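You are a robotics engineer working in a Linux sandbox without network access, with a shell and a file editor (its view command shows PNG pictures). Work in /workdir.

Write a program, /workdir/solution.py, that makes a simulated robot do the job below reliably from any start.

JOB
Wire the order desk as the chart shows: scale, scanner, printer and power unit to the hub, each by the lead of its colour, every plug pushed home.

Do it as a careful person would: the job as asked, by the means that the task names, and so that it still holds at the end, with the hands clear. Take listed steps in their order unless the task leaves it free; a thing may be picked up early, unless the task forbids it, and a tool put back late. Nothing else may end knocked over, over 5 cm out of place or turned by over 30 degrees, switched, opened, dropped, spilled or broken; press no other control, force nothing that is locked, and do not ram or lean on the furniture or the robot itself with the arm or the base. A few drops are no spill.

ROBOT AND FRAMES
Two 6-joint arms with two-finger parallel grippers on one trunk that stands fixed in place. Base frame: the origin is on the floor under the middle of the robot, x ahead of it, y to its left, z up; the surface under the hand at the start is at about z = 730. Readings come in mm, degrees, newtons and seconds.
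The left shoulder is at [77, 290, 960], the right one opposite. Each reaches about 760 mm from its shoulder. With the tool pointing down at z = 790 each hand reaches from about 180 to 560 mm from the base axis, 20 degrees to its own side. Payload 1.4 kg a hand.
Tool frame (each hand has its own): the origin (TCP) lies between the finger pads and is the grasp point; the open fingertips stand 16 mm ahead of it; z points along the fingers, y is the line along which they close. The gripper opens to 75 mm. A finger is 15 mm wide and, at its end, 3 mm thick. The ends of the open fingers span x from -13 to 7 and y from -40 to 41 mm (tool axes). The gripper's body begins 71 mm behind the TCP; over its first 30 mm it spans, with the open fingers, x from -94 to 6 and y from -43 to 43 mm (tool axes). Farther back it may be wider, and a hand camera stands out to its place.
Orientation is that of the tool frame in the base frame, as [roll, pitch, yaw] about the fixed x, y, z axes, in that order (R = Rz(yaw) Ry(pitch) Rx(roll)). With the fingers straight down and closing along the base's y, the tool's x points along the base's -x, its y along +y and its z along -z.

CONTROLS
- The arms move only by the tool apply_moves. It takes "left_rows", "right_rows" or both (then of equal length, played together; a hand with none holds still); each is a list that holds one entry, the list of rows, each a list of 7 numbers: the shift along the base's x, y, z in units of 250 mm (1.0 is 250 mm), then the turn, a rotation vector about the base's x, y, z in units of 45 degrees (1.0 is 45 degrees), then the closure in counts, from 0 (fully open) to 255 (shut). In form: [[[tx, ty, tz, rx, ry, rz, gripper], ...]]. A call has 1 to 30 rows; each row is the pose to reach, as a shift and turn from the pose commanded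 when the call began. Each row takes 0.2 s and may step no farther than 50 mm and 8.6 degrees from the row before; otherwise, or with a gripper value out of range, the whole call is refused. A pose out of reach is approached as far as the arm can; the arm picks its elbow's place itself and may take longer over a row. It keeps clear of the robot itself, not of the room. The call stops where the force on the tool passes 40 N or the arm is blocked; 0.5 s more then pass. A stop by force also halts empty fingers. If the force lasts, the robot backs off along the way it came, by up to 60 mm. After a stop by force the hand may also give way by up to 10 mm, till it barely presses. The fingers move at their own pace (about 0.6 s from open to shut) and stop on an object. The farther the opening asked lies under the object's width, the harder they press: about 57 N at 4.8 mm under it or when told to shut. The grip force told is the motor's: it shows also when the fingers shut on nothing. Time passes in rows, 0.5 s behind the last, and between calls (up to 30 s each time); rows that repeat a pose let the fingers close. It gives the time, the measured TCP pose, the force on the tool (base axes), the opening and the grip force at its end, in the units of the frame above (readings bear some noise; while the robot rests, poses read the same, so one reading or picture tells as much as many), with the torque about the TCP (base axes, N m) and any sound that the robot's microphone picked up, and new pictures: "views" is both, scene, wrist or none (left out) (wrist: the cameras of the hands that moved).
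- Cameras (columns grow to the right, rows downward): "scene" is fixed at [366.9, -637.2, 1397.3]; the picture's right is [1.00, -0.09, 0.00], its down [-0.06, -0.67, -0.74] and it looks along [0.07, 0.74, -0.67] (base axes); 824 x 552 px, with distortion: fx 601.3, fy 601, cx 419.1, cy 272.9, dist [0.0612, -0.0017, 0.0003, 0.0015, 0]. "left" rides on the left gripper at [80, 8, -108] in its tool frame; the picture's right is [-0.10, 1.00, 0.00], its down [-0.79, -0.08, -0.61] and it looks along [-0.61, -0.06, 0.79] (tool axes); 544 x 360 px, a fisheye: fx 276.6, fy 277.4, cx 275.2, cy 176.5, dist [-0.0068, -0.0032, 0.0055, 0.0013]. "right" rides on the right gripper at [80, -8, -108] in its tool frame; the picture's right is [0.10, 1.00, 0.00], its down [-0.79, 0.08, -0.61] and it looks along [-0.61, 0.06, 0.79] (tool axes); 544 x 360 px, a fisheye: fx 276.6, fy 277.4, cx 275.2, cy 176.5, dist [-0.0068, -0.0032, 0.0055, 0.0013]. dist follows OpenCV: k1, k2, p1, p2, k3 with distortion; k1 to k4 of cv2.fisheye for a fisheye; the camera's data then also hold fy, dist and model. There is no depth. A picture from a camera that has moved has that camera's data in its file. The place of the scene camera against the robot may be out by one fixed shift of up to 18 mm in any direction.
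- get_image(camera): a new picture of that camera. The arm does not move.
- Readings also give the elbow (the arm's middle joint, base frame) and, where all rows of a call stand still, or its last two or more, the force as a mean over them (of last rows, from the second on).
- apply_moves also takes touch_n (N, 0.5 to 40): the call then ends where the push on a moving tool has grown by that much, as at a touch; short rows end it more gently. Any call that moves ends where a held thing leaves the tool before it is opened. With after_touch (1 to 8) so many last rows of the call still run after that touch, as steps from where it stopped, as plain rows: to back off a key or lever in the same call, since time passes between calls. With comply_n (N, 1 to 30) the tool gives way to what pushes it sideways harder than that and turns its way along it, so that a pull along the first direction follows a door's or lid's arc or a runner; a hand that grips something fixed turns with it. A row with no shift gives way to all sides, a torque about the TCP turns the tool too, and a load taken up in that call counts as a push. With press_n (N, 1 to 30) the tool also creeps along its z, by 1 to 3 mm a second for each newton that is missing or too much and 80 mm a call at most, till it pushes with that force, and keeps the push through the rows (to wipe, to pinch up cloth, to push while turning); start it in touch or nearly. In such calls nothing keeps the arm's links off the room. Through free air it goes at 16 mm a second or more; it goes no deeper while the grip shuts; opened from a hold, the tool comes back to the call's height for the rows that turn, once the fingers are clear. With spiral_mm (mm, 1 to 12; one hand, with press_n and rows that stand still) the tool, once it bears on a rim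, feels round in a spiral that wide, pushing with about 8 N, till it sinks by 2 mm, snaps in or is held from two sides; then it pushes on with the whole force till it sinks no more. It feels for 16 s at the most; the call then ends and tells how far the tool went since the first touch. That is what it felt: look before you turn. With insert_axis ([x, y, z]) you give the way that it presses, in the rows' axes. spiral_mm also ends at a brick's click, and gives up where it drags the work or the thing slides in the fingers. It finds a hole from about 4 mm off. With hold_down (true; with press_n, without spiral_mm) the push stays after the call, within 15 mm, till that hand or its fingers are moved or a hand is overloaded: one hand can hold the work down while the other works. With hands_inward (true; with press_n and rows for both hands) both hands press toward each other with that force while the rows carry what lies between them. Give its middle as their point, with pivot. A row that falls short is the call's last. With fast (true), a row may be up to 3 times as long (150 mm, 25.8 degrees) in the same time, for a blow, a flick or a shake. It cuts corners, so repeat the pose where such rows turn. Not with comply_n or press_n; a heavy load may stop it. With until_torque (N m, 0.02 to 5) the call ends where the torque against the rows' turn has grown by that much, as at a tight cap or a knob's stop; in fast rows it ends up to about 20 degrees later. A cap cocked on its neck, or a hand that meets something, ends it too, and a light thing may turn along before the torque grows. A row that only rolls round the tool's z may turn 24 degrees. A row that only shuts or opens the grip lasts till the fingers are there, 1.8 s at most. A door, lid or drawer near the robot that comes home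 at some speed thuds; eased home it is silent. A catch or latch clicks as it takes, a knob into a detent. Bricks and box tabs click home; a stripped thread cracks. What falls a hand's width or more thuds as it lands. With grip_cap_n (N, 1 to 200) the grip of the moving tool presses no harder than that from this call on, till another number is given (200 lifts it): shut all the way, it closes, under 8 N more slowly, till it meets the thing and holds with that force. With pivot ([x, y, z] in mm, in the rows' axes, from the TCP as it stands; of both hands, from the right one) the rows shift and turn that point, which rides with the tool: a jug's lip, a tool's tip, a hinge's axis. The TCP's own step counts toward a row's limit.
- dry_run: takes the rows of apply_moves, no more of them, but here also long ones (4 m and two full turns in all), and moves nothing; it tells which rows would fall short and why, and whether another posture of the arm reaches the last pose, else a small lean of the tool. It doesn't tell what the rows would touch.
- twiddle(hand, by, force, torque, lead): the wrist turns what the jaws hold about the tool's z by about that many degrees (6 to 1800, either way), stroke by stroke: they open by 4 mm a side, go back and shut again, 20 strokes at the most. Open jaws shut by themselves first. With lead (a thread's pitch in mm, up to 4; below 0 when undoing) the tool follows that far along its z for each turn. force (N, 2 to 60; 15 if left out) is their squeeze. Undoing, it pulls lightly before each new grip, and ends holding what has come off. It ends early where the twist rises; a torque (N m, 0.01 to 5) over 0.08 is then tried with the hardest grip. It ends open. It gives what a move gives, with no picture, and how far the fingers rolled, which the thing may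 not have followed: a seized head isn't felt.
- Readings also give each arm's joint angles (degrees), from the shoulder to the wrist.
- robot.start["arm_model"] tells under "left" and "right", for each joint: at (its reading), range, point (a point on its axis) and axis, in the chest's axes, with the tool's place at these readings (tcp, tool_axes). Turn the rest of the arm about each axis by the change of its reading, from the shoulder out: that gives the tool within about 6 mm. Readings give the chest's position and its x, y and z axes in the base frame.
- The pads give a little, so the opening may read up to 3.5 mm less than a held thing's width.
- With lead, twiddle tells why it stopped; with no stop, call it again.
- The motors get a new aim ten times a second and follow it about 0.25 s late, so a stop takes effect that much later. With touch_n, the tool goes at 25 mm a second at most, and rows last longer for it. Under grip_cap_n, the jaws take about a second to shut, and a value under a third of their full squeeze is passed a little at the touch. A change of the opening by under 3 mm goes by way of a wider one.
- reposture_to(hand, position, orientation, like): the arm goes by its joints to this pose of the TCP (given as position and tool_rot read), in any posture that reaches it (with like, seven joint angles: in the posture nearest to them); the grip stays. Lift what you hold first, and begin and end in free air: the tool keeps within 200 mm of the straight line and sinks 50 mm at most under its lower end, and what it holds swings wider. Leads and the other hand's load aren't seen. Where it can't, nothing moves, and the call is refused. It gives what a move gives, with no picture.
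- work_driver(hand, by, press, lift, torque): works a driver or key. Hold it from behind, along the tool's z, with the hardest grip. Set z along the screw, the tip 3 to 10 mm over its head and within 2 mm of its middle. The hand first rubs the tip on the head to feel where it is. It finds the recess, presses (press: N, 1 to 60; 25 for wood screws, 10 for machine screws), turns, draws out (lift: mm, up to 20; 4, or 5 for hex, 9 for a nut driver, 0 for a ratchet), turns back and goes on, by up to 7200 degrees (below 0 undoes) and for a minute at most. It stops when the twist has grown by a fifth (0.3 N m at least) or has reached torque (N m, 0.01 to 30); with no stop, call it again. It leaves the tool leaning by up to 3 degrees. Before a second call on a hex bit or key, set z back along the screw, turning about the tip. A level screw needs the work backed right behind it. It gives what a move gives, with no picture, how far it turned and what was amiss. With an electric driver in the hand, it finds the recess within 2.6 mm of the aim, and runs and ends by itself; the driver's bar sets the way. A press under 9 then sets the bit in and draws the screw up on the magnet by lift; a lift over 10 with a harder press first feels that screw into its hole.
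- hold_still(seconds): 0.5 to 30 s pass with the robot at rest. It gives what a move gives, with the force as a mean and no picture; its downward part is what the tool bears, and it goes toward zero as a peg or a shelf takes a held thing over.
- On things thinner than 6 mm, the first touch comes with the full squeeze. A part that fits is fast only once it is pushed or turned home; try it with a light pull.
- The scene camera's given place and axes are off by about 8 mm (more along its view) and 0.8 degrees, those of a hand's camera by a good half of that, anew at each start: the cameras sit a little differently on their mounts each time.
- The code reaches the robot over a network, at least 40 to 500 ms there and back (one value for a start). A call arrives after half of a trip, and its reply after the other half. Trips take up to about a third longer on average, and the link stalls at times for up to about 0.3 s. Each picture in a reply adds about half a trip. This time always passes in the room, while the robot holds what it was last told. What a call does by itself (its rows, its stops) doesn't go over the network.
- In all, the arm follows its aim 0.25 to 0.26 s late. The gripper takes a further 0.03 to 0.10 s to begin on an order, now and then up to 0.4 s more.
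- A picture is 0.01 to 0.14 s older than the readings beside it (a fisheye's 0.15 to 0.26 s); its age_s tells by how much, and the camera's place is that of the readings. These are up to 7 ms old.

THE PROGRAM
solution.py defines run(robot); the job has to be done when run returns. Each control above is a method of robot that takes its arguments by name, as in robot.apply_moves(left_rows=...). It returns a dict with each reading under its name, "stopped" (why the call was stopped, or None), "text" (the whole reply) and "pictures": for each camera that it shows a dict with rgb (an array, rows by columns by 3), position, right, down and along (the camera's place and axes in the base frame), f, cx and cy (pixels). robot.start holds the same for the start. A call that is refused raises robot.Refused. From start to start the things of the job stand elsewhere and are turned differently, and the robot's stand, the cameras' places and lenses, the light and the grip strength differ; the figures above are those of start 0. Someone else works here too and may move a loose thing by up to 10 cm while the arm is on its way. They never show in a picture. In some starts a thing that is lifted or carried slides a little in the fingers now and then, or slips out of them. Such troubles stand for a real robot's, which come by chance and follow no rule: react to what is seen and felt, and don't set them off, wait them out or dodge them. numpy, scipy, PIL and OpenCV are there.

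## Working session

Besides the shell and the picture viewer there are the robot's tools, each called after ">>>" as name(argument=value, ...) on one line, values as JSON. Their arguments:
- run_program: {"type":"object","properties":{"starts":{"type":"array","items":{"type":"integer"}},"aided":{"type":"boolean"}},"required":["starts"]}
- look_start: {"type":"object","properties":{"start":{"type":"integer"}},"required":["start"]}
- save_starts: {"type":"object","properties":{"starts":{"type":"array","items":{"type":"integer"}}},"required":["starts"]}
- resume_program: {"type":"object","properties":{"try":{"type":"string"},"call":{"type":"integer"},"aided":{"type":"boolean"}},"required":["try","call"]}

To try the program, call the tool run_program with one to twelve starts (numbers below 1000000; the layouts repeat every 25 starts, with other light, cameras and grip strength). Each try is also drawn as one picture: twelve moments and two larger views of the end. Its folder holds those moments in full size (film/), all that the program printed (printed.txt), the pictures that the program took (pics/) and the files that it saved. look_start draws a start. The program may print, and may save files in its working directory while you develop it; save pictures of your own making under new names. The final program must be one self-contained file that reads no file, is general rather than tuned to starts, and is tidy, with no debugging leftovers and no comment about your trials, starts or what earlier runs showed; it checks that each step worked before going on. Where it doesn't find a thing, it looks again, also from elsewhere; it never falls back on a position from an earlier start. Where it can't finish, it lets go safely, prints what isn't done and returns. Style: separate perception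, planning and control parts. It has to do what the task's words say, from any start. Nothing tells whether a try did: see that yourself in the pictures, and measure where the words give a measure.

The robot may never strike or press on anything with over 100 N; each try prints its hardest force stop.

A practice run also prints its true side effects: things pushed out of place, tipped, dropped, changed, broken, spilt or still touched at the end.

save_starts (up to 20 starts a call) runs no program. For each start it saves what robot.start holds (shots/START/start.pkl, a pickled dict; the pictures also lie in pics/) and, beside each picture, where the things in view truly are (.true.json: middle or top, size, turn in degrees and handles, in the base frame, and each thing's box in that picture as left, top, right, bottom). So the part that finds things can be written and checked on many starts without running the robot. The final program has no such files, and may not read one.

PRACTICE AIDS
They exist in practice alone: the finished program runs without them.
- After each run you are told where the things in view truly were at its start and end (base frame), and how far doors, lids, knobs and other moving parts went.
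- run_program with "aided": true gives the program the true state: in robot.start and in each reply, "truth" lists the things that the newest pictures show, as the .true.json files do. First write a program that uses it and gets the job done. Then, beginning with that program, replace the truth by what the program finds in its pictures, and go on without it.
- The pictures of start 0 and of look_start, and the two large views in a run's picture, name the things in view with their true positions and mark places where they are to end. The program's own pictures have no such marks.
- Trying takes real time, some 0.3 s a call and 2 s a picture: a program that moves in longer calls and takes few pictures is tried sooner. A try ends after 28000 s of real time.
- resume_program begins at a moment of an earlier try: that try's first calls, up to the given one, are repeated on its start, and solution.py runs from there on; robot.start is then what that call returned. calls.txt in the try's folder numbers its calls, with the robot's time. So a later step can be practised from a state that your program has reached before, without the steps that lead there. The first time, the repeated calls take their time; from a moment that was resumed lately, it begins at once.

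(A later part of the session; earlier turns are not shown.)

```bash
cd /workdir; cat src/h_find.py src/k_hand.py
```

```text
@dataclass(eq=False)
class Plug:
    """A plug as seen: `score` tells how well (0 to 1), `grain` how finely (mm to the pixel).

    One whose place is only foreseen has a `doubt` (mm).
    """
    colour: str
    shape: Shape
    pose: Pose
    score: float = 1.0
    grain: float = 0.0
    doubt: float = 0.0

    @property
    def middle(self):
        return self.pose.out([-self.shape.length / 2, 0, 0])

    @property
    def tip(self):
        return self.pose.out([self.shape.tip, 0, 0])

    @property
    def boot(self):
        """Where the bare lead begins."""
        return self.pose.out([-self.shape.length - Shape.BOOT, 0, 0])

    @property
    def raised(self):
        return is_raised(self.pose)


def is_raised(pose):
    """Whether a plug with this pose is in a socket rather than on the desk."""
    return pose.p[2] > DESK_Z + SOCKET_HEIGHT - 10


def seated_plug(desk, port):
    return Plug(port.colour, port.shape, desk.socket(port))


def lying(shape, middle, yaw):
    """Pose of a plug that lies on the desk with the middle of its body over a point."""
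    R = heading(yaw)
    return Pose(R, np.array([middle[0], middle[1], DESK_Z + shape.height / 2 + 0.4]) + R[:, 0] * shape.length / 2)


def draw_boxes(canvas, view, boxes):
    """Fills what convex things (given by their corners) hide of a picture."""
    for corners in boxes:
        inner = np.linspace(0, 1, 5)[:, None, None, None]
        points = view.camera.into((corners[:, None] * inner + corners[None] * (1 - inner)).reshape(-1, 3))
        points = points[points[:, 2] > 0.25 * np.linalg.norm(points, axis=1)]
        if len(points) > 3:
            fill_hull(canvas, view.lens.pixel(points))


def covers(view, desk):
    """For each colour, how much of each pixel its lead covers; and which pixels show the bare desk or leads."""
    blocked = view.hidden.astype(np.uint8)
    draw_boxes(blocked, view, desk.boxes())
    rays = view.lens.rays @ view.camera.R.T
    ground = view.camera.p + rays * ((DESK_Z - view.camera.p[2]) / np.minimum(rays[..., 2], -1e-3))[..., None]
    local = desk.pose("bank").into(ground)
    clear = (blocked == 0) & (local[..., 0] > -300) & (local[..., 0] < 90) & (np.abs(local[..., 1] - 30) < 480)
    found, coloured = {}, np.zeros_like(clear)
    for colour in ("red", "yellow", "blue"):
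        tinted = (cv2.GaussianBlur(tints(view)[colour], (0, 0), 0.8) > 0.17) & clear
        strength = contrast(view, colour)
        full = cv2.dilate(cv2.GaussianBlur(strength, (0, 0), 1.0), np.ones((9, 9)))
        found[colour] = np.clip((strength / np.maximum(full, 0.25) - 0.2) / 0.45, 0, 1) * tinted
        coloured |= tinted
    pale = cv2.GaussianBlur(contrast(view, "white"), (0, 0), 0.6)
    bare = clear & ~ndimage.binary_dilation(coloured, iterations=3) & (pale > 0.5)
    for _ in range(3):
        plain = cv2.GaussianBlur(pale * bare, (0, 0), 12) / (cv2.GaussianBlur(bare.astype(np.float32), (0, 0), 12) + 1e-4)
        strength = pale / np.maximum(plain, 0.5) - 1
        bare &= ~ndimage.binary_dilation(strength > 0.15, iterations=2)
    full = cv2.dilate(strength * clear, np.ones((9, 9)))
    found["white"] = np.clip((strength / np.maximum(full, 0.4) - 0.2) / 0.4, 0, 1) * (clear & ~coloured)
    for port in filter(desk.knows, desk.seated):
        mask = np.zeros_like(blocked)
        fill_hull(mask, view.pixel(desk.socket(port).out(port.shape.body * [1.1, 1.3, 1.3])))
        found[port.colour][mask > 0] = 0
    return {colour: cover.astype(np.float32) for colour, cover in found.items()}, clear


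def from_above(view, image, low, size, grain=1.0, z=DESK_Z + 5.0):
    """A picture laid out on a level: rows run along x, columns along y, from the corner `low`."""
    x, y = np.meshgrid(*(low[k] + grain * np.arange(size[k]) for k in (0, 1)), indexing="ij")
    return sample(image, view.pixel(np.stack([x, y, np.full_like(x, z)], -1)))


def plug_stencil(shape, yaw, ray, half=36):
    """Weights that score a lying plug's look from above along a ray: its parts count for, their surround against."""
    pose = lying(shape, (0, 0), yaw)
    parts = []
    for points in (shape.body, np.vstack([shape.boot, shape.tail]), shape.tail * [-1, 1, 1] - [shape.length, 0, 0]):
        points = pose.out(points)
        flat = points[:, :2] + ray[:2] * ((DESK_Z + 5.0 - points[:, 2]) / ray[2])[:, None]
        canvas = np.zeros((2 * half + 1,) * 2, np.uint8)
        fill_hull(canvas, flat[:, ::-1] + half)
        parts.append(canvas)
    body, tail, nose = parts
    disc = cv2.getStructuringElement(cv2.MORPH_ELLIPSE, (9, 9))
    surround = cv2.dilate(body, disc) & ~body & ~cv2.dilate(tail, disc[2:7, 2:7]) & 1
    tail = tail & ~body & 1
    return sum(weight * part.astype(np.float32) / max(int(part.sum()), 1)
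               for weight, part in ((0.8, body), (0.2, tail), (-0.8, surround), (-0.2, nose)))


def trails(view, cover, shape, pose):
    """How plainly a lead leaves a plug at its rear and not at its tip: 1 if so, -1 if the other way round."""
    angles, radii = np.meshgrid(np.radians(np.arange(-44, 45, 2)), (33, 37, 41, 45))
    fan = np.stack([radii * np.cos(angles), radii * np.sin(angles), np.full(radii.shape, 2.0 - shape.height / 2)], -1)
    rear, tip = (sample(cover, view.pixel(pose.out(fan * [way, 1, 1] - [shape.length / 2, 0, 0]))).max(1).mean() for way in (-1, 1))
    return rear - tip


def find_plugs(view, cover, colour, shapes):
    """The lying plugs of one colour in a picture. For each place, every shape that may lie there."""
    low = view.camera.p[:2] - 400
    top = from_above(view, cover, low, (800, 800))
    thick = cv2.GaussianBlur(top, (0, 0), 4.0)
    peaks = np.argwhere((thick == cv2.dilate(thick, np.ones((25, 25)))) & (thick > 0.5))
    top = np.pad(top, 48)
    plugs, tried = [], []
    for row, column in peaks[np.argsort(-thick[tuple(peaks.T)])]:
        spot = np.array([low[0] + row, low[1] + column, DESK_Z + 5.0])
        ray = spot - view.camera.p
        grain = ray @ ray / -ray[2] / view.lens.f[0]
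        if grain > 2.3 or len(tried) > 7 or any(np.linalg.norm(other - spot) < 10 for other in tried):
            continue
        tried.append(spot)
        window = top[row:row + 97, column:column + 97]
        for shape in shapes:
            def match(yaw):
                scores = cv2.matchTemplate(window, plug_stencil(shape, yaw, ray), cv2.TM_CCORR)
                return scores.max(), yaw, np.unravel_index(np.argmax(scores), scores.shape)

            coarse = sorted(map(match, range(-180, 180, 15)), reverse=True)
            other_way = next(entry for entry in coarse if abs(wrap(entry[1] - coarse[0][1])) > 120)
            fits = []
            for _, yaw, _ in (coarse[0], other_way):
                score, yaw, at = max(map(match, range(yaw - 9, yaw + 10, 3)))
                if score > 0.4:
                    pose = lying(shape, spot[:2] + at - 12, yaw)
                    pose, share = fit_plug(view, colour, shape, pose, (3, 1.5, 6, 5, 4, 0.3), (6, 4, 2) if grain < 1.5 else (4, 2))
                    score = 0.5 * (score + share) + 0.1 * (trails(view, cover, shape, pose) - 1)
                    fits.append(Plug(colour, shape, pose, score - 0.06 * (pose.R[0, 0] < -0.3), grain))
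            plugs += sorted(fits, key=lambda plug: plug.score)[-1:]
    return [plug for plug in plugs if plug.score > 0.55]


def refound(view, plug, doubt):
    """A lying plug as a new picture shows it, within about `doubt` mm of where it was; or None."""
    pose, share = fit_plug(view, plug.colour, plug.shape, plug.pose, (2, 1, 2 * doubt, doubt, doubt, 0.3), (2 + 2 * doubt, 3, 2))
    return replace(plug, pose=pose, score=share) if share > 0.65 else None


def filled(view, desk, port):
    """Whether a picture shows a plug in a port's socket; None where it cannot tell."""
    socket = desk.socket(port)
    eye = socket.into(view.camera.p)
    if not view.located or np.linalg.norm(eye) > 340 or abs(eye[1]) > -0.9 * eye[0]:
        return None
    if sum(count for name, count in view.good.items() if FRONTS[name].body == FRONTS[port.device].body) < 2:
        return None
    reach = min(14.0, -11 * eye[0] / max(eye[2], 1.0))
    body = [(x, y, port.shape.height / 2 - 1) for x in np.linspace(-reach, -3, 5) for y in (-2.5, 0, 2.5)]
    pixels = view.pixel(socket.out(body + [(0, y, z) for y in (-14, 14) for z in (2, 5)]))
    if not view.lens.holds(pixels, 3).all() or sample(ndimage.binary_dilation(view.hidden, iterations=3) * 1.0, pixels[None]).any():
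        return None
    values = sample(contrast(view, port.colour), pixels[None])[0]
    excess = np.median(values[:len(body)]) - np.median(values[len(body):])
    return True if excess > 0.3 else False if excess < 0.2 else None


def find_seated(view, desk, port):
    """The plug in a port's socket, which may stand out of it, or None."""
    fits = [fit_plug(view, port.colour, port.shape, desk.socket(port) @ Pose(None, [-out, 0, 0]), (0.5, 1, 1, 3, 0.7, 0.7), (3, 2))
            for out in (0, 4, 8)]
    pose, share = max(fits, key=lambda fit: fit[1])
    return Plug(port.colour, port.shape, pose, share) if share > 0.45 else None


class Sighting:
    """What one picture shows of the leads that lie on the desk, and of the sockets: whether each is filled."""

    def __init__(self, view, desk, colours=tuple(WIRING)):
        self.view = view
        self.covers, self.clear = covers(view, desk)
        self.plugs = []
        for colour in colours:
            shapes = {port.shape for port in PORTS if port.colour == colour and port not in desk.seated}
            self.plugs += find_plugs(view, self.covers[colour], colour, shapes) if shapes else []
        self.miss_maps = {colour: self._miss_map(colour) for colour in colours}
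        sockets = {port: filled(view, desk, port) for port in filter(desk.knows, PORTS)}
        self.sockets = {port: seen for port, seen in sockets.items() if seen is not None}

    def _miss_map(self, colour):
        own = self.covers[colour]
        far = cv2.distanceTransform((own < 0.5).astype(np.uint8), cv2.DIST_L2, 3)
        miss = 0.5 * np.clip(1 - cv2.GaussianBlur(own, (0, 0), 1.5) / 0.8, 0, 1) + 0.5 * np.minimum(far / 10, 1)
        others = cv2.dilate(sum(cover for other, cover in self.covers.items() if other != colour), np.ones((3, 3)))
        seen = cv2.erode((self.clear & self.view.lens.usable).astype(np.float32), np.ones((5, 5)))
        return np.dstack([np.where(others > 0.5, np.minimum(miss, 0.45), miss), seen])

    def misses(self, colour, points):
        """How little a lead of this colour shows at some points (0 to 1), and how well this picture tells."""
        miss, seen = sample(self.miss_maps[colour], self.view.pixel(points)[None])[0].T
        return miss, seen * np.clip((330 - np.linalg.norm((points - self.view.camera.p)[:, :2], axis=1)) / 120, 0, 1)


def seen_again(view, desk, plug):
    """A lying plug as a closer picture shows it; None if it has gone, or turns out to be of another kind."""
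    found = [other for other in Sighting(view, desk, [plug.colour]).plugs
             if np.linalg.norm(other.middle - plug.middle) < 30 and (other.score > 0.75 or other.pose.R[:, 0] @ plug.pose.R[:, 0] > 0.8)]
    tracked = refound(view, plug, 3.0)
    if tracked is not None:
        found.append(replace(tracked, score=0.85 * tracked.score))
    best = max(found, key=lambda other: other.score + 0.08 * (other.shape is plug.shape), default=None)
    return best if best is not None and best.shape is plug.shape else None


def loose_plugs(sightings, ports):
    """The plugs for these ports, as {port: plug}. Of two like plugs the left one is for the left port."""
    chosen = {}
    for colour in WIRING:
        wanted = [port for port in ports if port.colour == colour]
        seen = [plug for sighting in sightings for plug in sighting.plugs if plug.colour == colour]
        options = [[None] + [plug for plug in seen if plug.shape is port.shape] for port in wanted]
        best, pick = 0.0, ()
        for plugs in itertools.product(*options):
            found = [plug for plug in plugs if plug is not None]
            if len(found) == 2 and np.linalg.norm(found[0].middle - found[1].middle) < 18:
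                continue
            merit = sum(plug.score - 0.08 * plug.grain - 0.4 for plug in found)
            if merit > best:
                best, pick = merit, plugs
        if len(pick) == 2 and wanted[0].shape is wanted[1].shape and None not in pick:
            pick = sorted(pick, key=lambda plug: -plug.middle[1])
        chosen.update({port: plug for port, plug in zip(wanted, pick) if plug is not None})
    return chosen


# ======================================================================================
# Control: one arm
# ======================================================================================

FALLS_SHORT = "the arm falls short"


def counts_for(gap):
    return float(np.clip(255.0 * (1 - gap / 75.0), 0, 255))


class Setback(Exception):
    """A step did not work out; the job goes on with a fresh look."""


class Hand:
    """One arm with its gripper and camera. Its methods take and give true poses, not read ones."""

    def __init__(self, robot, side, sounds):
        self.robot, self.side, self.sounds = robot, side, sounds
        self.sign = 1 if side == "left" else -1
        self.linkage = Linkage(robot.start, side)
        picture = robot.start["pictures"][side]
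        self.lens = Lens(picture)
        self._take_readings(robot.start)
        self.aim = self.goal = self.read
        self.free_moves = 0
        self.counts = 0.0
        self.error = np.zeros(6)
        self.fixed_at = None
        self.nominal_mount = self.mount = self.read.inv @ read_camera(picture)
        self.mount_steps = []
        self.load = self.taken = None

    def _call(self, control, **arguments):
        reply = getattr(self.robot, control)(**arguments)
        for line in reply.get("text", "").splitlines():
            if line.startswith("heard:"):
                self.sounds.update(snap=line.count("snap"), pop=line.count("pop"))
        return reply

    def _take_readings(self, reply):
        self.read = read_tool(reply, self.side)
        self.angles = self.linkage.solve(self.read, np.array(reply[self.side + "_joint angles"])[Linkage.JOINTS])
        self.gap = reply[self.side + "_finger_gap"]

    @property
    def tool(self):
        return self.read.nudged(self.error)

    @property
    def target(self):
        """Where the tool was last told to be."""
        return self.goal.nudged(self.error)

    @property
    def holds(self):
        return self.load is not None and -3.0 < self.gap - self.load.shape.width < 1.5

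    def as_read(self, pose):
        return pose.nudged(-self.error)

    def _rows(self, aims):
        rows = [[*map(float, step[3:] / 250), *map(float, step[:3] / 45), self.counts] for step in map(self.aim.step_to, aims)]
        return {self.side + "_rows": [rows]}

    def _play(self, aims):
        """Sends aims as rows, with rows between those that lie far apart. Returns why the arm stopped."""
        aims = [pose for start, end in zip([self.aim] + aims, aims) for pose in between(start, end, 48, 8.3)]
        for first in range(0, len(aims), 30):
            part = aims[first:first + 30]
            reply = self._call("apply_moves", **self._rows(part))
            self._take_readings(reply)
            self.aim = part[-1]
            stopped = reply["stopped"] or (FALLS_SHORT if "out of reach" in reply["text"] else None)
            if stopped:
                self.aim, self.goal, self.free_moves = self.read, self.read, 0
            if stopped or "leant on" in reply["text"]:
                return stopped or "the arm touches something"
        return None

    def follow(self, poses, forces=None, point=None):
        """Goes through poses, one a row, leading each joint by its dead band and by what the forces need."""
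        angles, aims = self.angles, []
        lead = np.zeros(6)
        for index, pose in enumerate(poses):
            self.goal = self.as_read(pose)
            before, angles = angles, self.linkage.solve(self.goal, angles)
            lead = np.clip(lead + (angles - before) * 6, -1, 1)
            aim = angles + lead * Linkage.DEAD_BAND
            if forces is not None:
                aim = aim + self.linkage.wind_up(angles, forces[index], self.linkage.pose(angles).out(point))
            aims.append(self.goal @ self.linkage.pose(angles).inv @ self.linkage.pose(aim))
        return self._play(aims)

    def move(self, *waypoints, pace=40.0, rest=0, free=True):
        """Goes along straight lines; `pace` is in mm a row. A free move also teaches where the aim truly is."""
        poses = [self.target]
        for waypoint in waypoints:
            if waypoint is waypoints[-1] or np.abs(poses[-1].step_to(waypoint)).max() > 1:
                poses += between(poses[-1], waypoint, pace, 7.0)
        stopped = self.follow(poses[1:] + poses[-1:] * rest)
        miss = self.goal.step_to(self.read)
        far = np.linalg.norm(miss[3:]) > 10
        if free and not stopped and (not far or self.goal.p[2] > DESK_Z + 35):
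            self.free_moves = 1 if far else self.free_moves + 1
            self.aim = self.aim.nudged(miss * max(0.8 / self.free_moves, 0.2))
        return stopped

    def shift(self, by, **options):
        return self.move(self.target.shifted(by), **options)

    def grip(self, gap):
        self.counts = counts_for(gap)
        self._play([self.aim])

    def picture(self):
        view = View(self.lens, self._call("get_image", camera=self.side)["pictures"][self.side], self.tool, self.gap)
        if self.gap > 45:
            mount = fit_mount(view, self.nominal_mount) if len(self.mount_steps) < 7 else None
            if mount is not None:
                self.mount_steps.append(self.nominal_mount.step_to(mount))
                self.mount = self.nominal_mount.nudged(np.median(self.mount_steps, axis=0))
        view.camera = self.tool @ self.mount
        hidden = hidden_by_hand(self.lens, self.mount, self.gap).astype(np.uint8)
        if self.load is not None:
            draw_plug(hidden, view, self.load.shape, self.tool @ self.load.pose)
        view.hidden = view.covered = hidden > 0
        return view

    def look(self, desk):
        """A picture, placed by the fronts in it; that also renews the arm's error."""
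        view = self.picture()
        near = self.fixed_at is not None and np.abs(self.fixed_at.step_to(self.read) / [1, 1, 1, 8, 8, 8]).max() < 12
        doubt = (0.7, 2.0) if near else (2.5, 3.0)
        desk.locate(view, doubt)
        desk.discover(view, doubt)
        if view.located:
            self.error = self.read.step_to(view.camera @ self.mount.inv)
            self.fixed_at = self.read
        note_look(self, view, desk)
        return view
```

```bash
cd /workdir; cat pl.py mv.py /tmp/t9.py ed.py dg.sh sb.sh lg.sh
```

```text
"""plan offline on recorded moments: python pl.py 48/12 45/99 ..."""
exec(open('/workdir/cal_lead.py').read())
import sys,time
st=pickle.load(open('/workdir/shots/0/start.pkl','rb'));LK={s:Linkage(st,s) for s in('left','right')}
def tl(g): return 90 + pitch_of(g.R[:, 2]) if g.R[0, 2] > 0 else -90 - pitch_of(g.R[:, 2])
def ds(s): return '%s:%s:%s%.0f%s%s'%(s.kind,nm(s.port),s.side[0],tl(s.grip),' @%s'%s.plug.middle[:2].round(0) if s.kind=='draw' else '',' ->%s'%s.spot.p[:2].round(0) if s.spot is not None else '')
LOUD=True
def note_options(unaided,troubled,options):
    global LAST
    best={}
    for c,s in sorted(options,key=lambda o:o[0]): best.setdefault((s.kind,s.port),(c,s))
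    LAST=(unaided,troubled,list(best.values()))
    if LOUD: print('  rest %.1f'%unaided,[nm(p) for p in troubled],' | '.join('%s=%.1f(%.1f)'%(ds(s),c,s.cost) for c,s in list(best.values())[:7]))
def after(O,leads,s):
    L=[l for l in leads if l.colour==s.port.colour][0]
    if s.kind=='plug': O.desk.seated.add(s.port);A=with_plug_at(L,s.port,O.desk.socket(s.port))
    elif s.kind=='draw': A=with_piece_at(L,1+int(np.argmin(np.linalg.norm(((lambda c:(c[1:]+c[:-1])/2)(L.curve[::len(L.curve)//12])-s.plug.middle)[:,:2],axis=1))),s.plug,s.spot)
    else: O.desk.seated.discard(s.port);A=with_plug_at(L,s.port,s.spot)
    for p in A.ends.values(): p.doubt=0
    return with_lead(leads,A)
def play(D,leads,most=16):
    P=Planner(D,LK);hist=[];out=[];T=0
    for k in range(most):
        O=Outlook(P,hist)
        if not O.work(leads): break
        t=time.time();s=O.next_step(leads);T=max(T,time.time()-t)
        if s is None: out.append('STUCK');break
        out.append(('' if s.kind=='plug' else s.kind.upper()+':')+nm(s.port)+('(%.0f)'%s.cost if s.cost>3.5 else ''));hist.append(s);leads=after(O,leads,s)
    return ' '.join(out)+'  [%.1fs]'%T
def moment(a):
    r,n=a.split('/');return [m for run in R for m in run if m['run'].endswith('start'+r) and m['n']==int(n)][-1]
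if __name__=='__main__':
    for a in sys.argv[1:]:
        m=moment(a);D,A=state(m);print(a,m['line'][:90])
        t=time.time();Outlook(Planner(D,LK),[]).next_step(tuple(A.values()));print('  %.1f s'%(time.time()-t))
        LOUD=False;print('  PLAY',play(D,tuple(A.values())));LOUD=True
"""draw logged moments: python mv.py 026_start73 [n ...]"""
import sys
_b=sys.argv[1:];sys.argv=sys.argv[:1]
exec(open('/workdir/plv.py').read())
def logged(run):
    return pickle.load(open('/workdir/runs/%s/moments.pkl'%run,'rb'))
def step_of(m):
    k,p,side,g,P,spot,skew=m['step'];p=PORTS[p]
    return Step(k,p,Plug(p.colour,PIECE if k=='draw' else p.shape,Pose(*P)),side,Pose(*g),0,skew,spot and Pose(*spot))
if _b:
    ims=[]
    for m in logged(_b[0]):
        if _b[1:] and str(m['n']) not in _b[1:]: continue
        D,A=state(m);leads=tuple(A.values());s=step_of(m);O=Outlook(Planner(D,LK),[])
        B=after(O,leads,s) if s.kind!='press' else leads
        ims.append(top(D,leads,s,[l for l in B if l.colour==s.port.colour][0],'%d '%m['n']+ds(s),k=0.62))
    grid(ims[:18],3)
__name__='x'
exec(open('/workdir/pl.py').read());LOUD=False
for run in R[int(sys.argv[1])::2]:
    m=run[0];D,A=state(m);print(m['run'][-2:],'L%d'%(int(m['run'].split('start')[1])%25),play(D,tuple(A.values())),flush=True)
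K='/workdir/src/k_hand.py';I='/workdir/src/i_plan.py';J='/workdir/src/l_job.py';H='/workdir/src/h_find.py';G='/workdir/src/g_plugs.py';F='/workdir/src/f_desk.py';B='/workdir/src/b_things.py'
def sub(f,a,b):
    s=open(f).read(); assert s.count(a)==1,(f,a,s.count(a))
    open(f,'w').write(s.replace(a,b))
def cut(f,a,b,new):
    s=open(f).read(); assert s.count(a)==1,(f,a,s.count(a)); i=s.index(a); j=s.index(b,i) if b else len(s)
    open(f,'w').write(s[:i]+new+s[j:])
#!/bin/bash
# digest: dg.sh NNN [start...]
r=$1; shift
for s in ${@:-'*'}; do for d in /workdir/runs/${r}_start$s; do echo "== $d"; grep -E "^(STEP|SETBACK|CONTRARY|END)|leant|pop'\]|force on" $d/log.txt | sed -E 's/ real=[0-9]+//; s/cost //; s/\[ *([-0-9]+)\. +([-0-9]+)\. +[0-9]+\.\]/(\1,\2)/g; s/^STEP //; s/ +/ /g; s/SETBACK/   =>/' | cut -c1-120; done; done
#!/bin/bash
# setbacks of a run number, each with its step
for d in /workdir/runs/$1_start*; do awk -v d="${d##*/}" '/^STEP/{s=$0; if ($5=="unplug"||$5=="press") print d, s} /^SETBACK/{print d, s, "=>", $0} /^CONTRARY|END CRASH|END cut/{print d,$0} /^    #.*(force|leant|out of reach|pop|thud|left the)/{print d, $1, substr($0, index($0,"gap"), 150)}' $d/log.txt | sed -E 's/ real=[0-9]+//; s/cost //; s/\[ *([-0-9]+)\. +([-0-9]+)\. +[0-9]+\.\]/(\1,\2)/g; s/STEP //; s/SETBACK //; s/^[0-9]+_start//' | cut -c1-170; done
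#!/bin/bash
# log of one step: lg.sh 022_start26 192
awk -v n="#$2" '/^STEP/{on=($2==n)} /^CHECKPOINT/{on=0} on' /workdir/runs/$1/log.txt | sed -E 's/array\(//g; s/ +/ /g; s/np.float64//g' | cut -c1-${3:-170}
```

```bash
cd /workdir; ./dg.sh 026 73 70 58; python mv.py 026_start73 >/dev/null; cat plv.py; sed -n 1,40p cal_lead.py
```

```text
== /workdir/runs/026_start73
#14 t=19 move b/hub left tilt 35 4.9 (405,-96) yaw -6 SPOT (365,111) 
#39 t=66 plug w/hub right tilt 42 0.3 (408,18) yaw -30 sr0.6
#69 t=110 plug w/pow right tilt 42 1.0 (365,-73) yaw -41 sr1.7
   => the plug has slid in the fingers
#94 t=148 plug w/pow right tilt 42 0.8 (415,-91) yaw -14 sr0.9
#124 t=190 plug r/hub left tilt 46 2.4 (410,71) yaw 56 
#153 t=233 move r/sca right tilt 35 8.8 (329,144) yaw 76 SPOT (406,155) sb2.5
#176 t=280 unplug r/hub left tilt 46 8.1 (468,123) yaw 0 SPOT (385,143) 
 #188 t=305 l 4 [395.7, 125.9, 750.6] F [-1.1, 1.3, 2.0] gap 15.9 ['heard: pop']
#201 t=324 plug b/pri right tilt 42 0.5 (362,-174) yaw -41 
#228 t=364 plug b/hub left tilt 42 0.2 (454,112) yaw 23 sr2.0
#259 t=413 plug y/sca left tilt 42 0.3 (413,398) yaw 2 
   => the plug does not go in
#322 t=524 plug y/hub left tilt 42 0.8 (419,212) yaw 48 
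#353 t=576 plug y/sca left tilt 42 1.4 (404,306) yaw 25 
 #361 t=595 l 1 [402.8, 297.9, 746.7] F [0.4, 0.4, 1.1] gap 17.8 ['stopped in row 1 (left hand): the force on the tool p
   => the fingers do not hold the plug
#367 t=603 plug y/sca left tilt 42 3.5 (405,305) yaw 26 
#409 t=670 plug r/hub right tilt 46 11.0 (322,95) yaw 98 cr6.0
   => the plug is not where it was seen
#435 t=721 move r/hub right tilt 35 14.3 (322,95) yaw 98 SPOT (425,143) cr6.0 cy0.6
   => the plug is not where it was seen
#459 t=772 plug r/hub right tilt 46 13.2 (322,95) yaw 98 cr6.0
   => the plug is not where it was seen
#485 t=826 move r/sca right tilt 35 18.0 (321,87) yaw 88 SPOT (426,175) GUESS cr5.7
   => the plug is not where it was seen
#508 t=874 plug r/hub right tilt 46 15.4 (322,95) yaw 99 cr6.0
   => the plug is not where it was seen
#534 t=926 move r/hub right tilt 35 17.7 (322,95) yaw 98 SPOT (425,143) cr6.0
   => the plug is not where it was seen
#558 t=978 plug r/hub right tilt 46 17.6 (322,95) yaw 98 cr6.0
   => the plug is not where it was seen
#584 t=1031 move r/hub right tilt 35 21.5 (322,95) yaw 98 SPOT (425,143) cr6.0
   => the plug is not where it was seen
END cut
== /workdir/runs/026_start70
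#17 t=25 plug r/hub left tilt 46 0.2 (407,-48) yaw -27 
#44 t=69 plug r/sca left tilt 50 0.1 (471,36) yaw 13 
   => the plug has slid in the fingers
#68 t=107 plug r/sca left tilt 50 2.2 (486,23) yaw -0 
   => the plug has slid in the fingers
#92 t=147 plug r/sca left tilt 50 2.9 (488,24) yaw 2 
#121 t=193 plug b/hub right tilt 42 0.2 (461,-244) yaw -23 sw2.2
#152 t=244 plug y/hub right tilt 42 0.1 (469,84) yaw 3 
#183 t=308 plug y/sca left tilt 50 1.0 (454,220) yaw 56 
#207 t=358 plug w/pow right tilt 42 1.5 (384,-80) yaw 55 sb2.7
#232 t=408 draw w/hub right tilt 5 10.9 (399,-181) yaw 57 SPOT (404,-263) cb2.1 sb2.5
#246 t=440 plug b/pri right tilt 42 1.7 (440,-463) yaw -71 
   => the plug sits badly in the fingers
#266 t=478 plug b/pri right tilt 46 1.9 (516,-267) yaw 50 sw0.6
   => the plug has slid in the fingers
#290 t=520 move b/pri right tilt 35 4.6 (479,-277) yaw 28 SPOT (492,-297) 
#309 t=551 draw b/pri right tilt 5 7.4 (369,-284) yaw 74 SPOT (372,-185) sw1.2
#323 t=582 move b/pri right tilt 35 6.5 (498,-293) yaw 1 SPOT (495,-337) 
#342 t=614 plug b/pri right tilt 42 1.4 (487,-337) yaw -9 sw0.5
#374 t=672 plug w/hub right tilt 42 4.4 (422,-113) yaw 84 cb2.0 sb7.5
END t=749 {'snap': 8, 'pop': 0} []
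== /workdir/runs/026_start58
#12 t=16 move b/hub right tilt 20 4.5 (321,-129) yaw 29 SPOT (388,28) 
#35 t=57 plug y/sca left tilt 42 0.5 (405,385) yaw 4 
#71 t=114 plug y/hub left tilt 42 0.4 (420,204) yaw 36 
   => the plug does not go in
#136 t=226 plug y/hub left tilt 42 0.7 (439,109) yaw -2 
#166 t=273 plug r/hub left tilt 46 4.9 (389,79) yaw 29 cy4.7
   => the plug does not go in
#259 t=436 plug r/hub left tilt 46 1.3 (439,138) yaw 8 cy0.5
   => the plug has slid in the fingers
#282 t=468 plug r/hub left tilt 46 2.2 (441,159) yaw 11 cy0.7
   => the plug has slid in the fingers
#306 t=503 plug r/hub right tilt 46 3.2 (441,160) yaw 9 
#334 t=542 plug r/sca left tilt 50 0.3 (432,196) yaw 7 
#360 t=579 plug w/hub right tilt 42 0.0 (414,-14) yaw 9 
#386 t=611 plug w/pow right tilt 42 0.0 (432,-88) yaw -7 
#411 t=642 plug b/pri right tilt 42 0.5 (391,-246) yaw -39 
#435 t=675 plug b/hub left tilt 42 0.2 (378,29) yaw 24 
END t=739 {'snap': 8, 'pop': 0} []
"""draw moments and the plan: python plv.py 45/99 ..."""
import sys
_a=sys.argv[1:];__name__='x'
exec(open('/workdir/pl.py').read())
def top(D,leads,step=None,aft=None,text='',k=0.9,y0=None):
    y0=D.pose('bank').p[1]+390;W,Hh=int(760*k),int(380*k);im=np.full((Hh,W,3),70,np.uint8)
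    def px(P): P=np.atleast_2d(P);return np.round(np.stack([(y0-P[:,1])*k,(620-P[:,0])*k],1)).astype(np.int32)
    for b in D.boxes(): cv2.polylines(im,[cv2.convexHull(px(b))],True,(160,160,160),1)
    for L in leads:
        c=BGR[L.colour];cv2.polylines(im,[px(L.points)],False,c,2,cv2.LINE_AA)
        for p in L.ends.values(): cv2.polylines(im,[px([p.pose.p,p.boot])],False,c if p.score else (255,0,255),7 if not p.raised else 4)
    for L in leads:
        for col,run,ch in L.dips:
            if ch<.5 and not L.foreseen: cv2.circle(im,tuple(px(L.at(run))[0]),5,BGR[L.colour],-1)
    if aft is not None:
        for q in px(aft.points): cv2.circle(im,tuple(q),1,(0,255,0),-1)
    if step is not None: cv2.circle(im,tuple(px(step.plug.middle)[0]),9,(0,255,0),1)
    cv2.putText(im,text,(4,14),0,.45,(0,255,255),1);return im
if _a:
  ims=[];LOUD=False
  for a in _a:
    m=moment(a);D,A=state(m);leads=tuple(A.values());O=Outlook(Planner(D,LK),[]);s=O.next_step(leads)
    B=after(O,leads,s);ims.append(top(D,leads,s,[l for l in B if l.colour==s.port.colour][0],a+' '+ds(s)))
  grid(ims,2)
exec(open('/workdir/mom.py').read())
R=pickle.load(open('/workdir/moments.pkl','rb'))
def state(m):
    D=Desk();D.names,D.places=list(m['desk'][0]),m['desk'][1];D.seated={PORTS[i] for i in m['desk'][2]};leads={}
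    for c,l in m['leads'].items():
        L=Lead([Plug(c,q.shape,Pose(a,b),s) for q,(a,b,s) in zip(ENDS[c],l['ends'])],l['curve']);L.dips=l['dips'];L.miss=l['miss'];leads[c]=L
    return D,leads
NM={nm(p):p for p in PORTS}
def transitions():
  T=[]
  for run in R:
    for a,b in zip(run,run[1:]):
        w=a['line'].split();kind,p=w[4],NM[w[5]]
        (DA,A),(DB,B)=state(a),state(b);c=p.colour
        if c not in A or c not in B or not DA.knows(p) or min(q.score for L in(A[c],B[c]) for q in L.ends.values())==0: continue
        if kind=='plug' and p in DB.seated: T.append(('second' if MATE[p] in DA.seated else 'first',a['run'][-2:],a['n'],p,A[c],B[c],DA.socket(p)))
        if kind in('move','unplug') and p not in DB.seated:
            s=np.array(re.search(r'SPOT \[(.*?)\]',a['line'])[1].split(),float);g=Pose(DA.socket(p).R,s)
            if np.linalg.norm(B[c].ends[p].pose.p-s)<30: T.append(('move',a['run'][-2:],a['n'],p,A[c],B[c],g))
  return T
```

View /workdir/v/a.png

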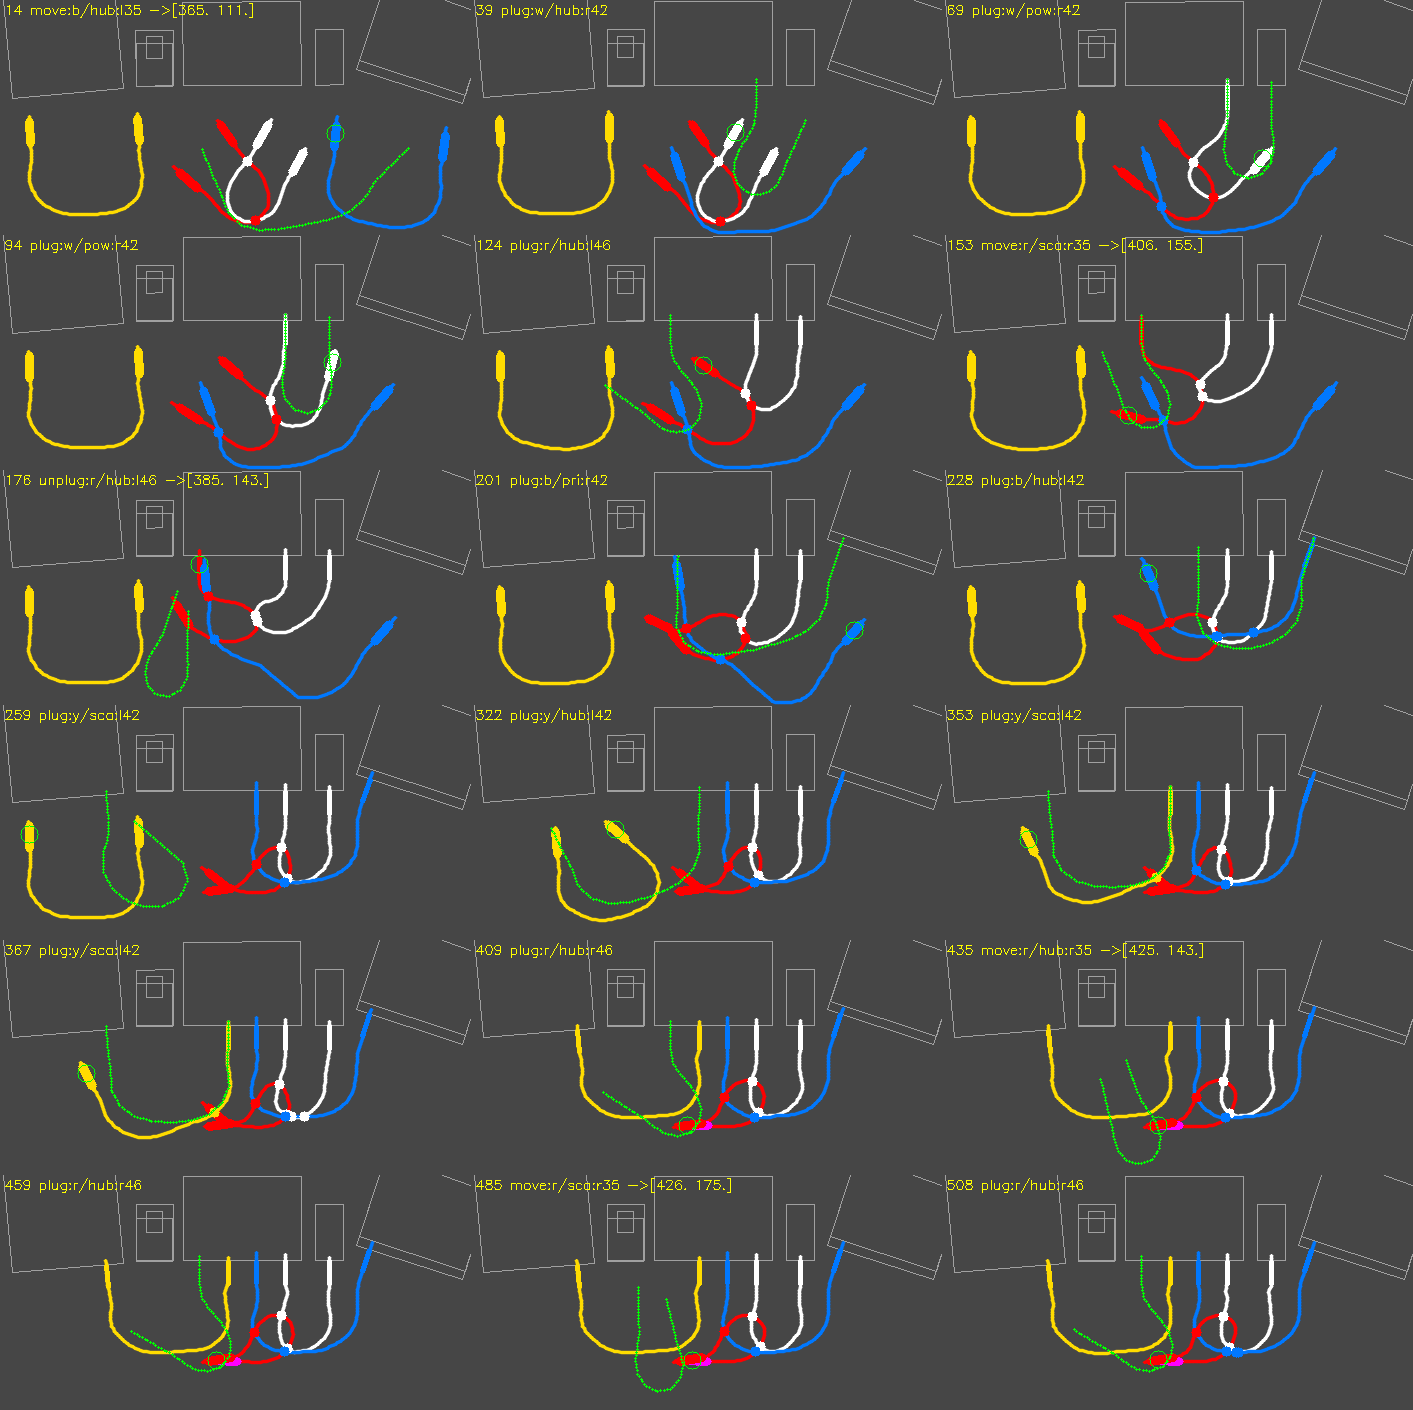

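```bash
cd /workdir; sed -i 's/k=0.62))/k=0.62 if not _b[1:] else 0.95))/; s/grid(ims\[:18\],3)/grid(ims[:18],3 if not _b[1:] else 2)/' mv.py; python mv.py 026_start58 12 35 136 166 259 282 >/dev/null; grep -A1 -B3 "^STEP #166" runs/026_start58/log.txt | cut -c1-300
```

```text
PLUGS r/sca(357,140|30|0.87) r/hub(388,79|28|0.86) w/hub(414,-14|10|0.86) w/pow(427,-85|10|0.88) b/hub(376,29|13|0.92) b/pri(391,-246|-38|0.93) missing []
 map ['bank', 'scale', 'printer'] [[485.0, 51.1, -0.1], [478.2, 273.7, 1.3], [495.2, -170.8, 2.5]]
 options rest 6.6 ['r/hub'] p:r/hub:l46=6.6(4.9) p:w/hub:r42=6.6(0.0) p:w/pow:r42=6.7(0.0) p:b/pri:r42=7.4(0.5) p:b/hub:l42=7.4(0.1) p:r/sca:l50=8.5(1.9) d:y/hub:l35=9.3(7.2) d:r/hub:l5=9.9(6.2) m:r/hub:l35=11.6(9.9) u:y/hub:l42=13.5(8.1)
STEP #166 t=273 real=643 plug r/hub left tilt 46  cost 4.9 [389.  79. 735.] yaw 29   cy4.7
    #167 t=284 r 8 [308.1, -274.2, 868.8] F [0.4, 1.2, 0.6] gap 74.8 
```

View /workdir/v/a.png

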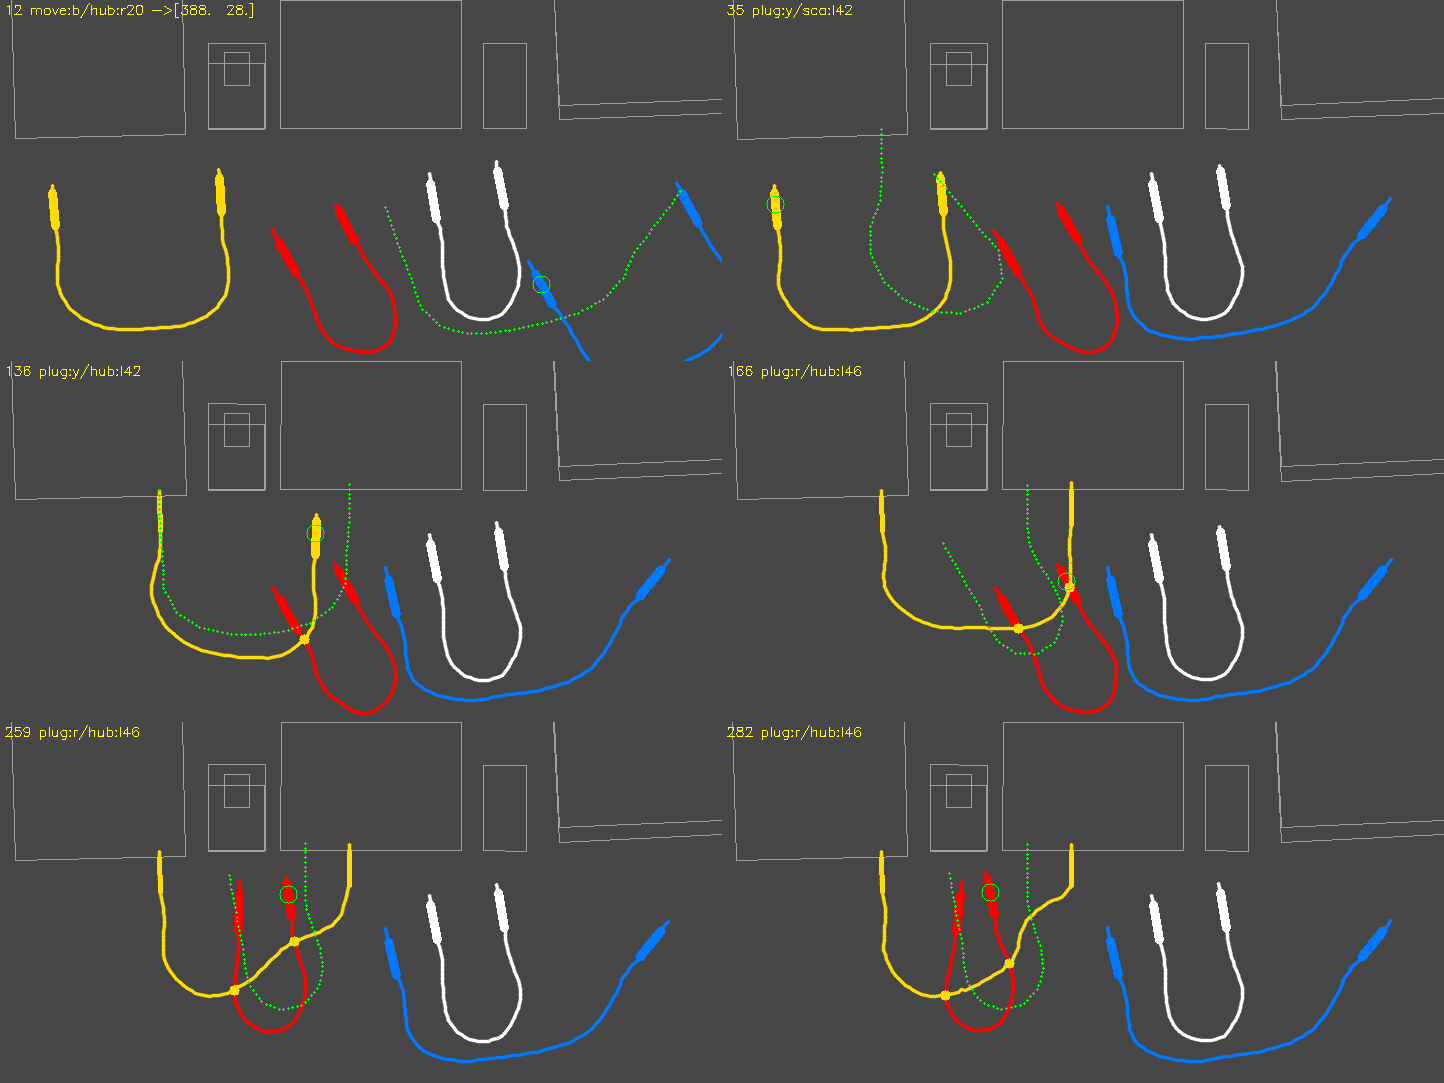

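```bash
cd /workdir; cat > /tmp/s1.py <<'E'
import pickle,sys,json
L=pickle.load(open('/workdir/runs/026_start58/looks.pkl','rb'))
print(json.dumps(L[-1]['truth'])[:1800])
E
python /tmp/s1.py; grep -h "^SEATS" runs/026_start58/log.txt runs/026_start70/log.txt| cut -c1-400
```

```text
[{"name": "red lead", "centre": [386.0, 156.0, 753.0], "corners": [[345.0, 135.0, 742.0], [449.0, 119.0, 770.0], [449.0, 190.0, 769.0], [347.0, 181.0, 740.0]], "top_z": 770.0}, {"name": "red plug", "centre": [473.0, 191.0, 770.0], "size": [12.0, 12.0, 52.0], "yaw": -90.0, "tilt": 91, "foot_top_z": [762.0, 777.0]}, {"name": "red plug", "centre": [471.0, 119.0, 770.0], "size": [17.0, 10.0, 47.0], "yaw": -90.0, "tilt": 91, "foot_top_z": [764.0, 775.0]}, {"name": "yellow lead", "centre": [394.0, 179.0, 757.0], "corners": [[384.0, 125.0, 760.0], [447.0, 77.0, 768.0], [442.0, 271.0, 769.0], [352.0, 241.0, 747.0]], "top_z": 771.0}, {"name": "yellow plug", "centre": [462.0, 272.0, 770.0], "size": [14.0, 9.0, 44.0], "yaw": -88.0, "tilt": 91, "foot_top_z": [765.0, 775.0]}, {"name": "yellow plug", "centre": [468.0, 75.0, 769.0], "size": [17.0, 10.0, 47.0], "yaw": -96.0, "tilt": 92, "foot_top_z": [763.0, 775.0]}, {"name": "blue lead", "centre": [384.0, -76.0, 747.0], "corners": [[371.0, -159.0, 745.0], [460.0, -173.0, 770.0], [449.0, 27.0, 768.0], [372.0, 16.0, 746.0]], "top_z": 770.0}, {"name": "blue plug", "centre": [483.0, -172.0, 770.0], "size": [15.0, 12.0, 51.0], "yaw": -88.0, "tilt": 90, "foot_top_z": [764.0, 776.0]}, {"name": "blue plug", "centre": [472.0, 27.0, 769.0], "size": [15.0, 12.0, 51.0], "yaw": -90.0, "tilt": 92, "foot_top_z": [762.0, 776.0]}, {"name": "white lead", "centre": [385.0, -54.0, 758.0], "corners": [[344.0, -74.0, 748.0], [449.0, -91.0, 770.0], [449.0, -19.0, 770.0], [348.0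, -25.0, 752.0]], "top_z": 770.0}, {"name": "white plug", "centre": [471.0, -91.0, 770.0], "size": [12.0, 12.0, 48.0], "yaw": -90.0, "tilt": 90, "foot_top_z": [763.0, 777.0]}, {"name": "white plug", "centre": [471.0, -19.0, 770.0], "size": [12.0, 12.0, 48.0], "yaw": -90.0, "tilt": 90,
SEATS r/sca [ 0.6 -0.3  0. ] 0.94 | r/hub [ 0.1 -0.7  0.4] 0.98 | y/sca [ 0.6  0.5 -0.3] 0.92
SEATS 
SEATS w/hub [ 1.  -0.1  0.1] 0.90 | b/hub [-0.9 -0.3  0.1] 1.00
SEATS b/pri [ 0.7 -0.1 -0.1] 0.92
SEATS y/sca [ 0.4  0.2 -0.4] 0.98
SEATS 
SEATS r/hub [-0.  -0.3  0.2] 0.95 | y/hub [-2.2  1.  -0.1] 0.92
SEATS y/hub [-1.5  0.9 -0.1] 0.94
SEATS 
SEATS w/hub [1.5 0.3 0.1] 1.00 | b/hub [-0.6 -0.1  0.1] 1.00 | b/pri [ 0.9 -0.7 -0.3] 0.76
SEATS r/sca [ 0.8 -0.   0.1] 0.96 | r/hub [ 0.3 -0.7  0.3] 0.96
SEATS 
SEATS w/hub [ 1.9 -0.2  0. ] 0.92 | b/hub [-0.9 -0.5 -0.3] 0.92
SEATS b/pri [ 0.6  0.  -0.2] 0.85
SEATS r/hub [-0.1 -0.9  0.7] 0.75 | y/sca [ 0.6 -0.  -0.3] 0.96
SEATS 
SEATS r/hub [-0.9 -0.2  1. ] 0.96 | y/hub [-0.1 -0.4  0.5] 0.90 | b/hub [-1.5 -1.8  0.4] 0.79
SEATS y/hub [ 0.3 -0.   0.2] 0.96 | b/hub [-1.7 -1.5  0.3] 0.73
SEATS 
SEATS w/hub [1.5 0.2 0.1] 0.96 | w/pow [0.4 0.5 0.2] 0.96 | b/hub [-0.9  0.  -0.2] 0.98
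```

```bash
cd /workdir; cat > /tmp/s1.py <<'E'
import pickle,sys,json,glob,numpy as np
L=pickle.load(open('/workdir/runs/026_start58/looks.pkl','rb'))
last=None
for l in L:
    for t in l['truth']:
        if t['name']=='yellow plug' and abs(t['centre'][1]-75)<12 and t['centre'][2]>760 and t['centre'][0]>455:
            s=(t['centre'],t['yaw'],t['tilt'])
            if s!=last: print(l['n'],s)
            last=s
OFF={'red':{141:14,69:16.5},'yellow':{23:16.5},'blue':{-23:15},'white':{-69:16,-141:16}}
for d in sorted(glob.glob('/workdir/runs/02[246]_start*')):
    L=pickle.load(open(d+'/looks.pkl','rb'));b=L[-1]['places'][0];bx=min((437,487,537),key=lambda x:abs(x-b[0]));by=round(b[1]/50)*50
    got={}
    for l in L:
        for t in l['truth']:
            c=t['name'].split()[0]
            if t['name'].endswith(' plug'):
                for y,o in OFF[c].items():
                    if abs(t['centre'][1]-by-y)<10 and t['centre'][2]>760 and abs(t['centre'][0]-bx+o)<12: got[c[0]+str(y)]=(t['centre'][0]-bx+o,t['centre'][1]-by-y,t['centre'][2]-770,(t['yaw']+180)%180-90,t['tilt']-90)
    print(d[-11:],' | '.join('%s %s'%(k,' '.join('%g'%x for x in v)) for k,v in sorted(got.items()) if abs(v[0])>0.6 or abs(v[3])>2 or abs(v[4])>3))
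E
python /tmp/s1.py
```

```text
113 ([457.0, 74.0, 767.0], -89.0, 102)
161 ([470.0, 73.0, 769.0], -90.0, 93)
176 ([470.0, 73.0, 769.0], -91.0, 92)
179 ([470.0, 74.0, 772.0], -94.0, 85)
181 ([470.0, 75.0, 771.0], -96.0, 88)
206 ([470.0, 75.0, 770.0], -96.0, 90)
236 ([470.0, 75.0, 770.0], -97.0, 90)
250 ([470.0, 75.0, 771.0], -97.0, 88)
256 ([469.0, 76.0, 772.0], -99.0, 84)
262 ([468.0, 75.0, 771.0], -96.0, 87)
265 ([468.0, 74.0, 770.0], -94.0, 90)
268 ([468.0, 74.0, 770.0], -94.0, 91)
271 ([468.0, 73.0, 770.0], -91.0, 91)
292 ([468.0, 73.0, 769.0], -91.0, 91)
295 ([468.0, 73.0, 770.0], -91.0, 91)
303 ([468.0, 72.0, 769.0], -89.0, 91)
315 ([468.0, 72.0, 769.0], -90.0, 91)
318 ([468.0, 72.0, 770.0], -90.0, 91)
328 ([468.0, 75.0, 769.0], -96.0, 92)
022_start26 
022_start27 y23 -1.5 -1 0 1 1
022_start28 
022_start30 b-23 1 0 0 0 0 | y23 -0.5 0 -2 0 6
022_start31 
022_start32 
022_start33 b-23 1 0 0 0 0
022_start34 
022_start36 b-23 1 0 0 0 1
022_start37 
022_start38 
022_start40 
024_start25 
024_start29 b-23 1 0 0 0 0
024_start35 y23 4.5 -9 -2 10 1
024_start39 
024_start41 
024_start43 
024_start44 
024_start45 
024_start46 
024_start47 
024_start48 
024_start49 b-23 -1 1 -1 -2 2 | w-141 -2 6 3 -19 -7
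026_start50 
026_start51 
026_start57 
026_start58 y23 -2.5 2 -1 -6 2
026_start62 
026_start65 
026_start67 
026_start70 
026_start71 b-23 1 0 0 0 0
026_start73 b-23 1 0 0 0 0
026_start74 
026_start78 b-23 1 0 0 0 0
```

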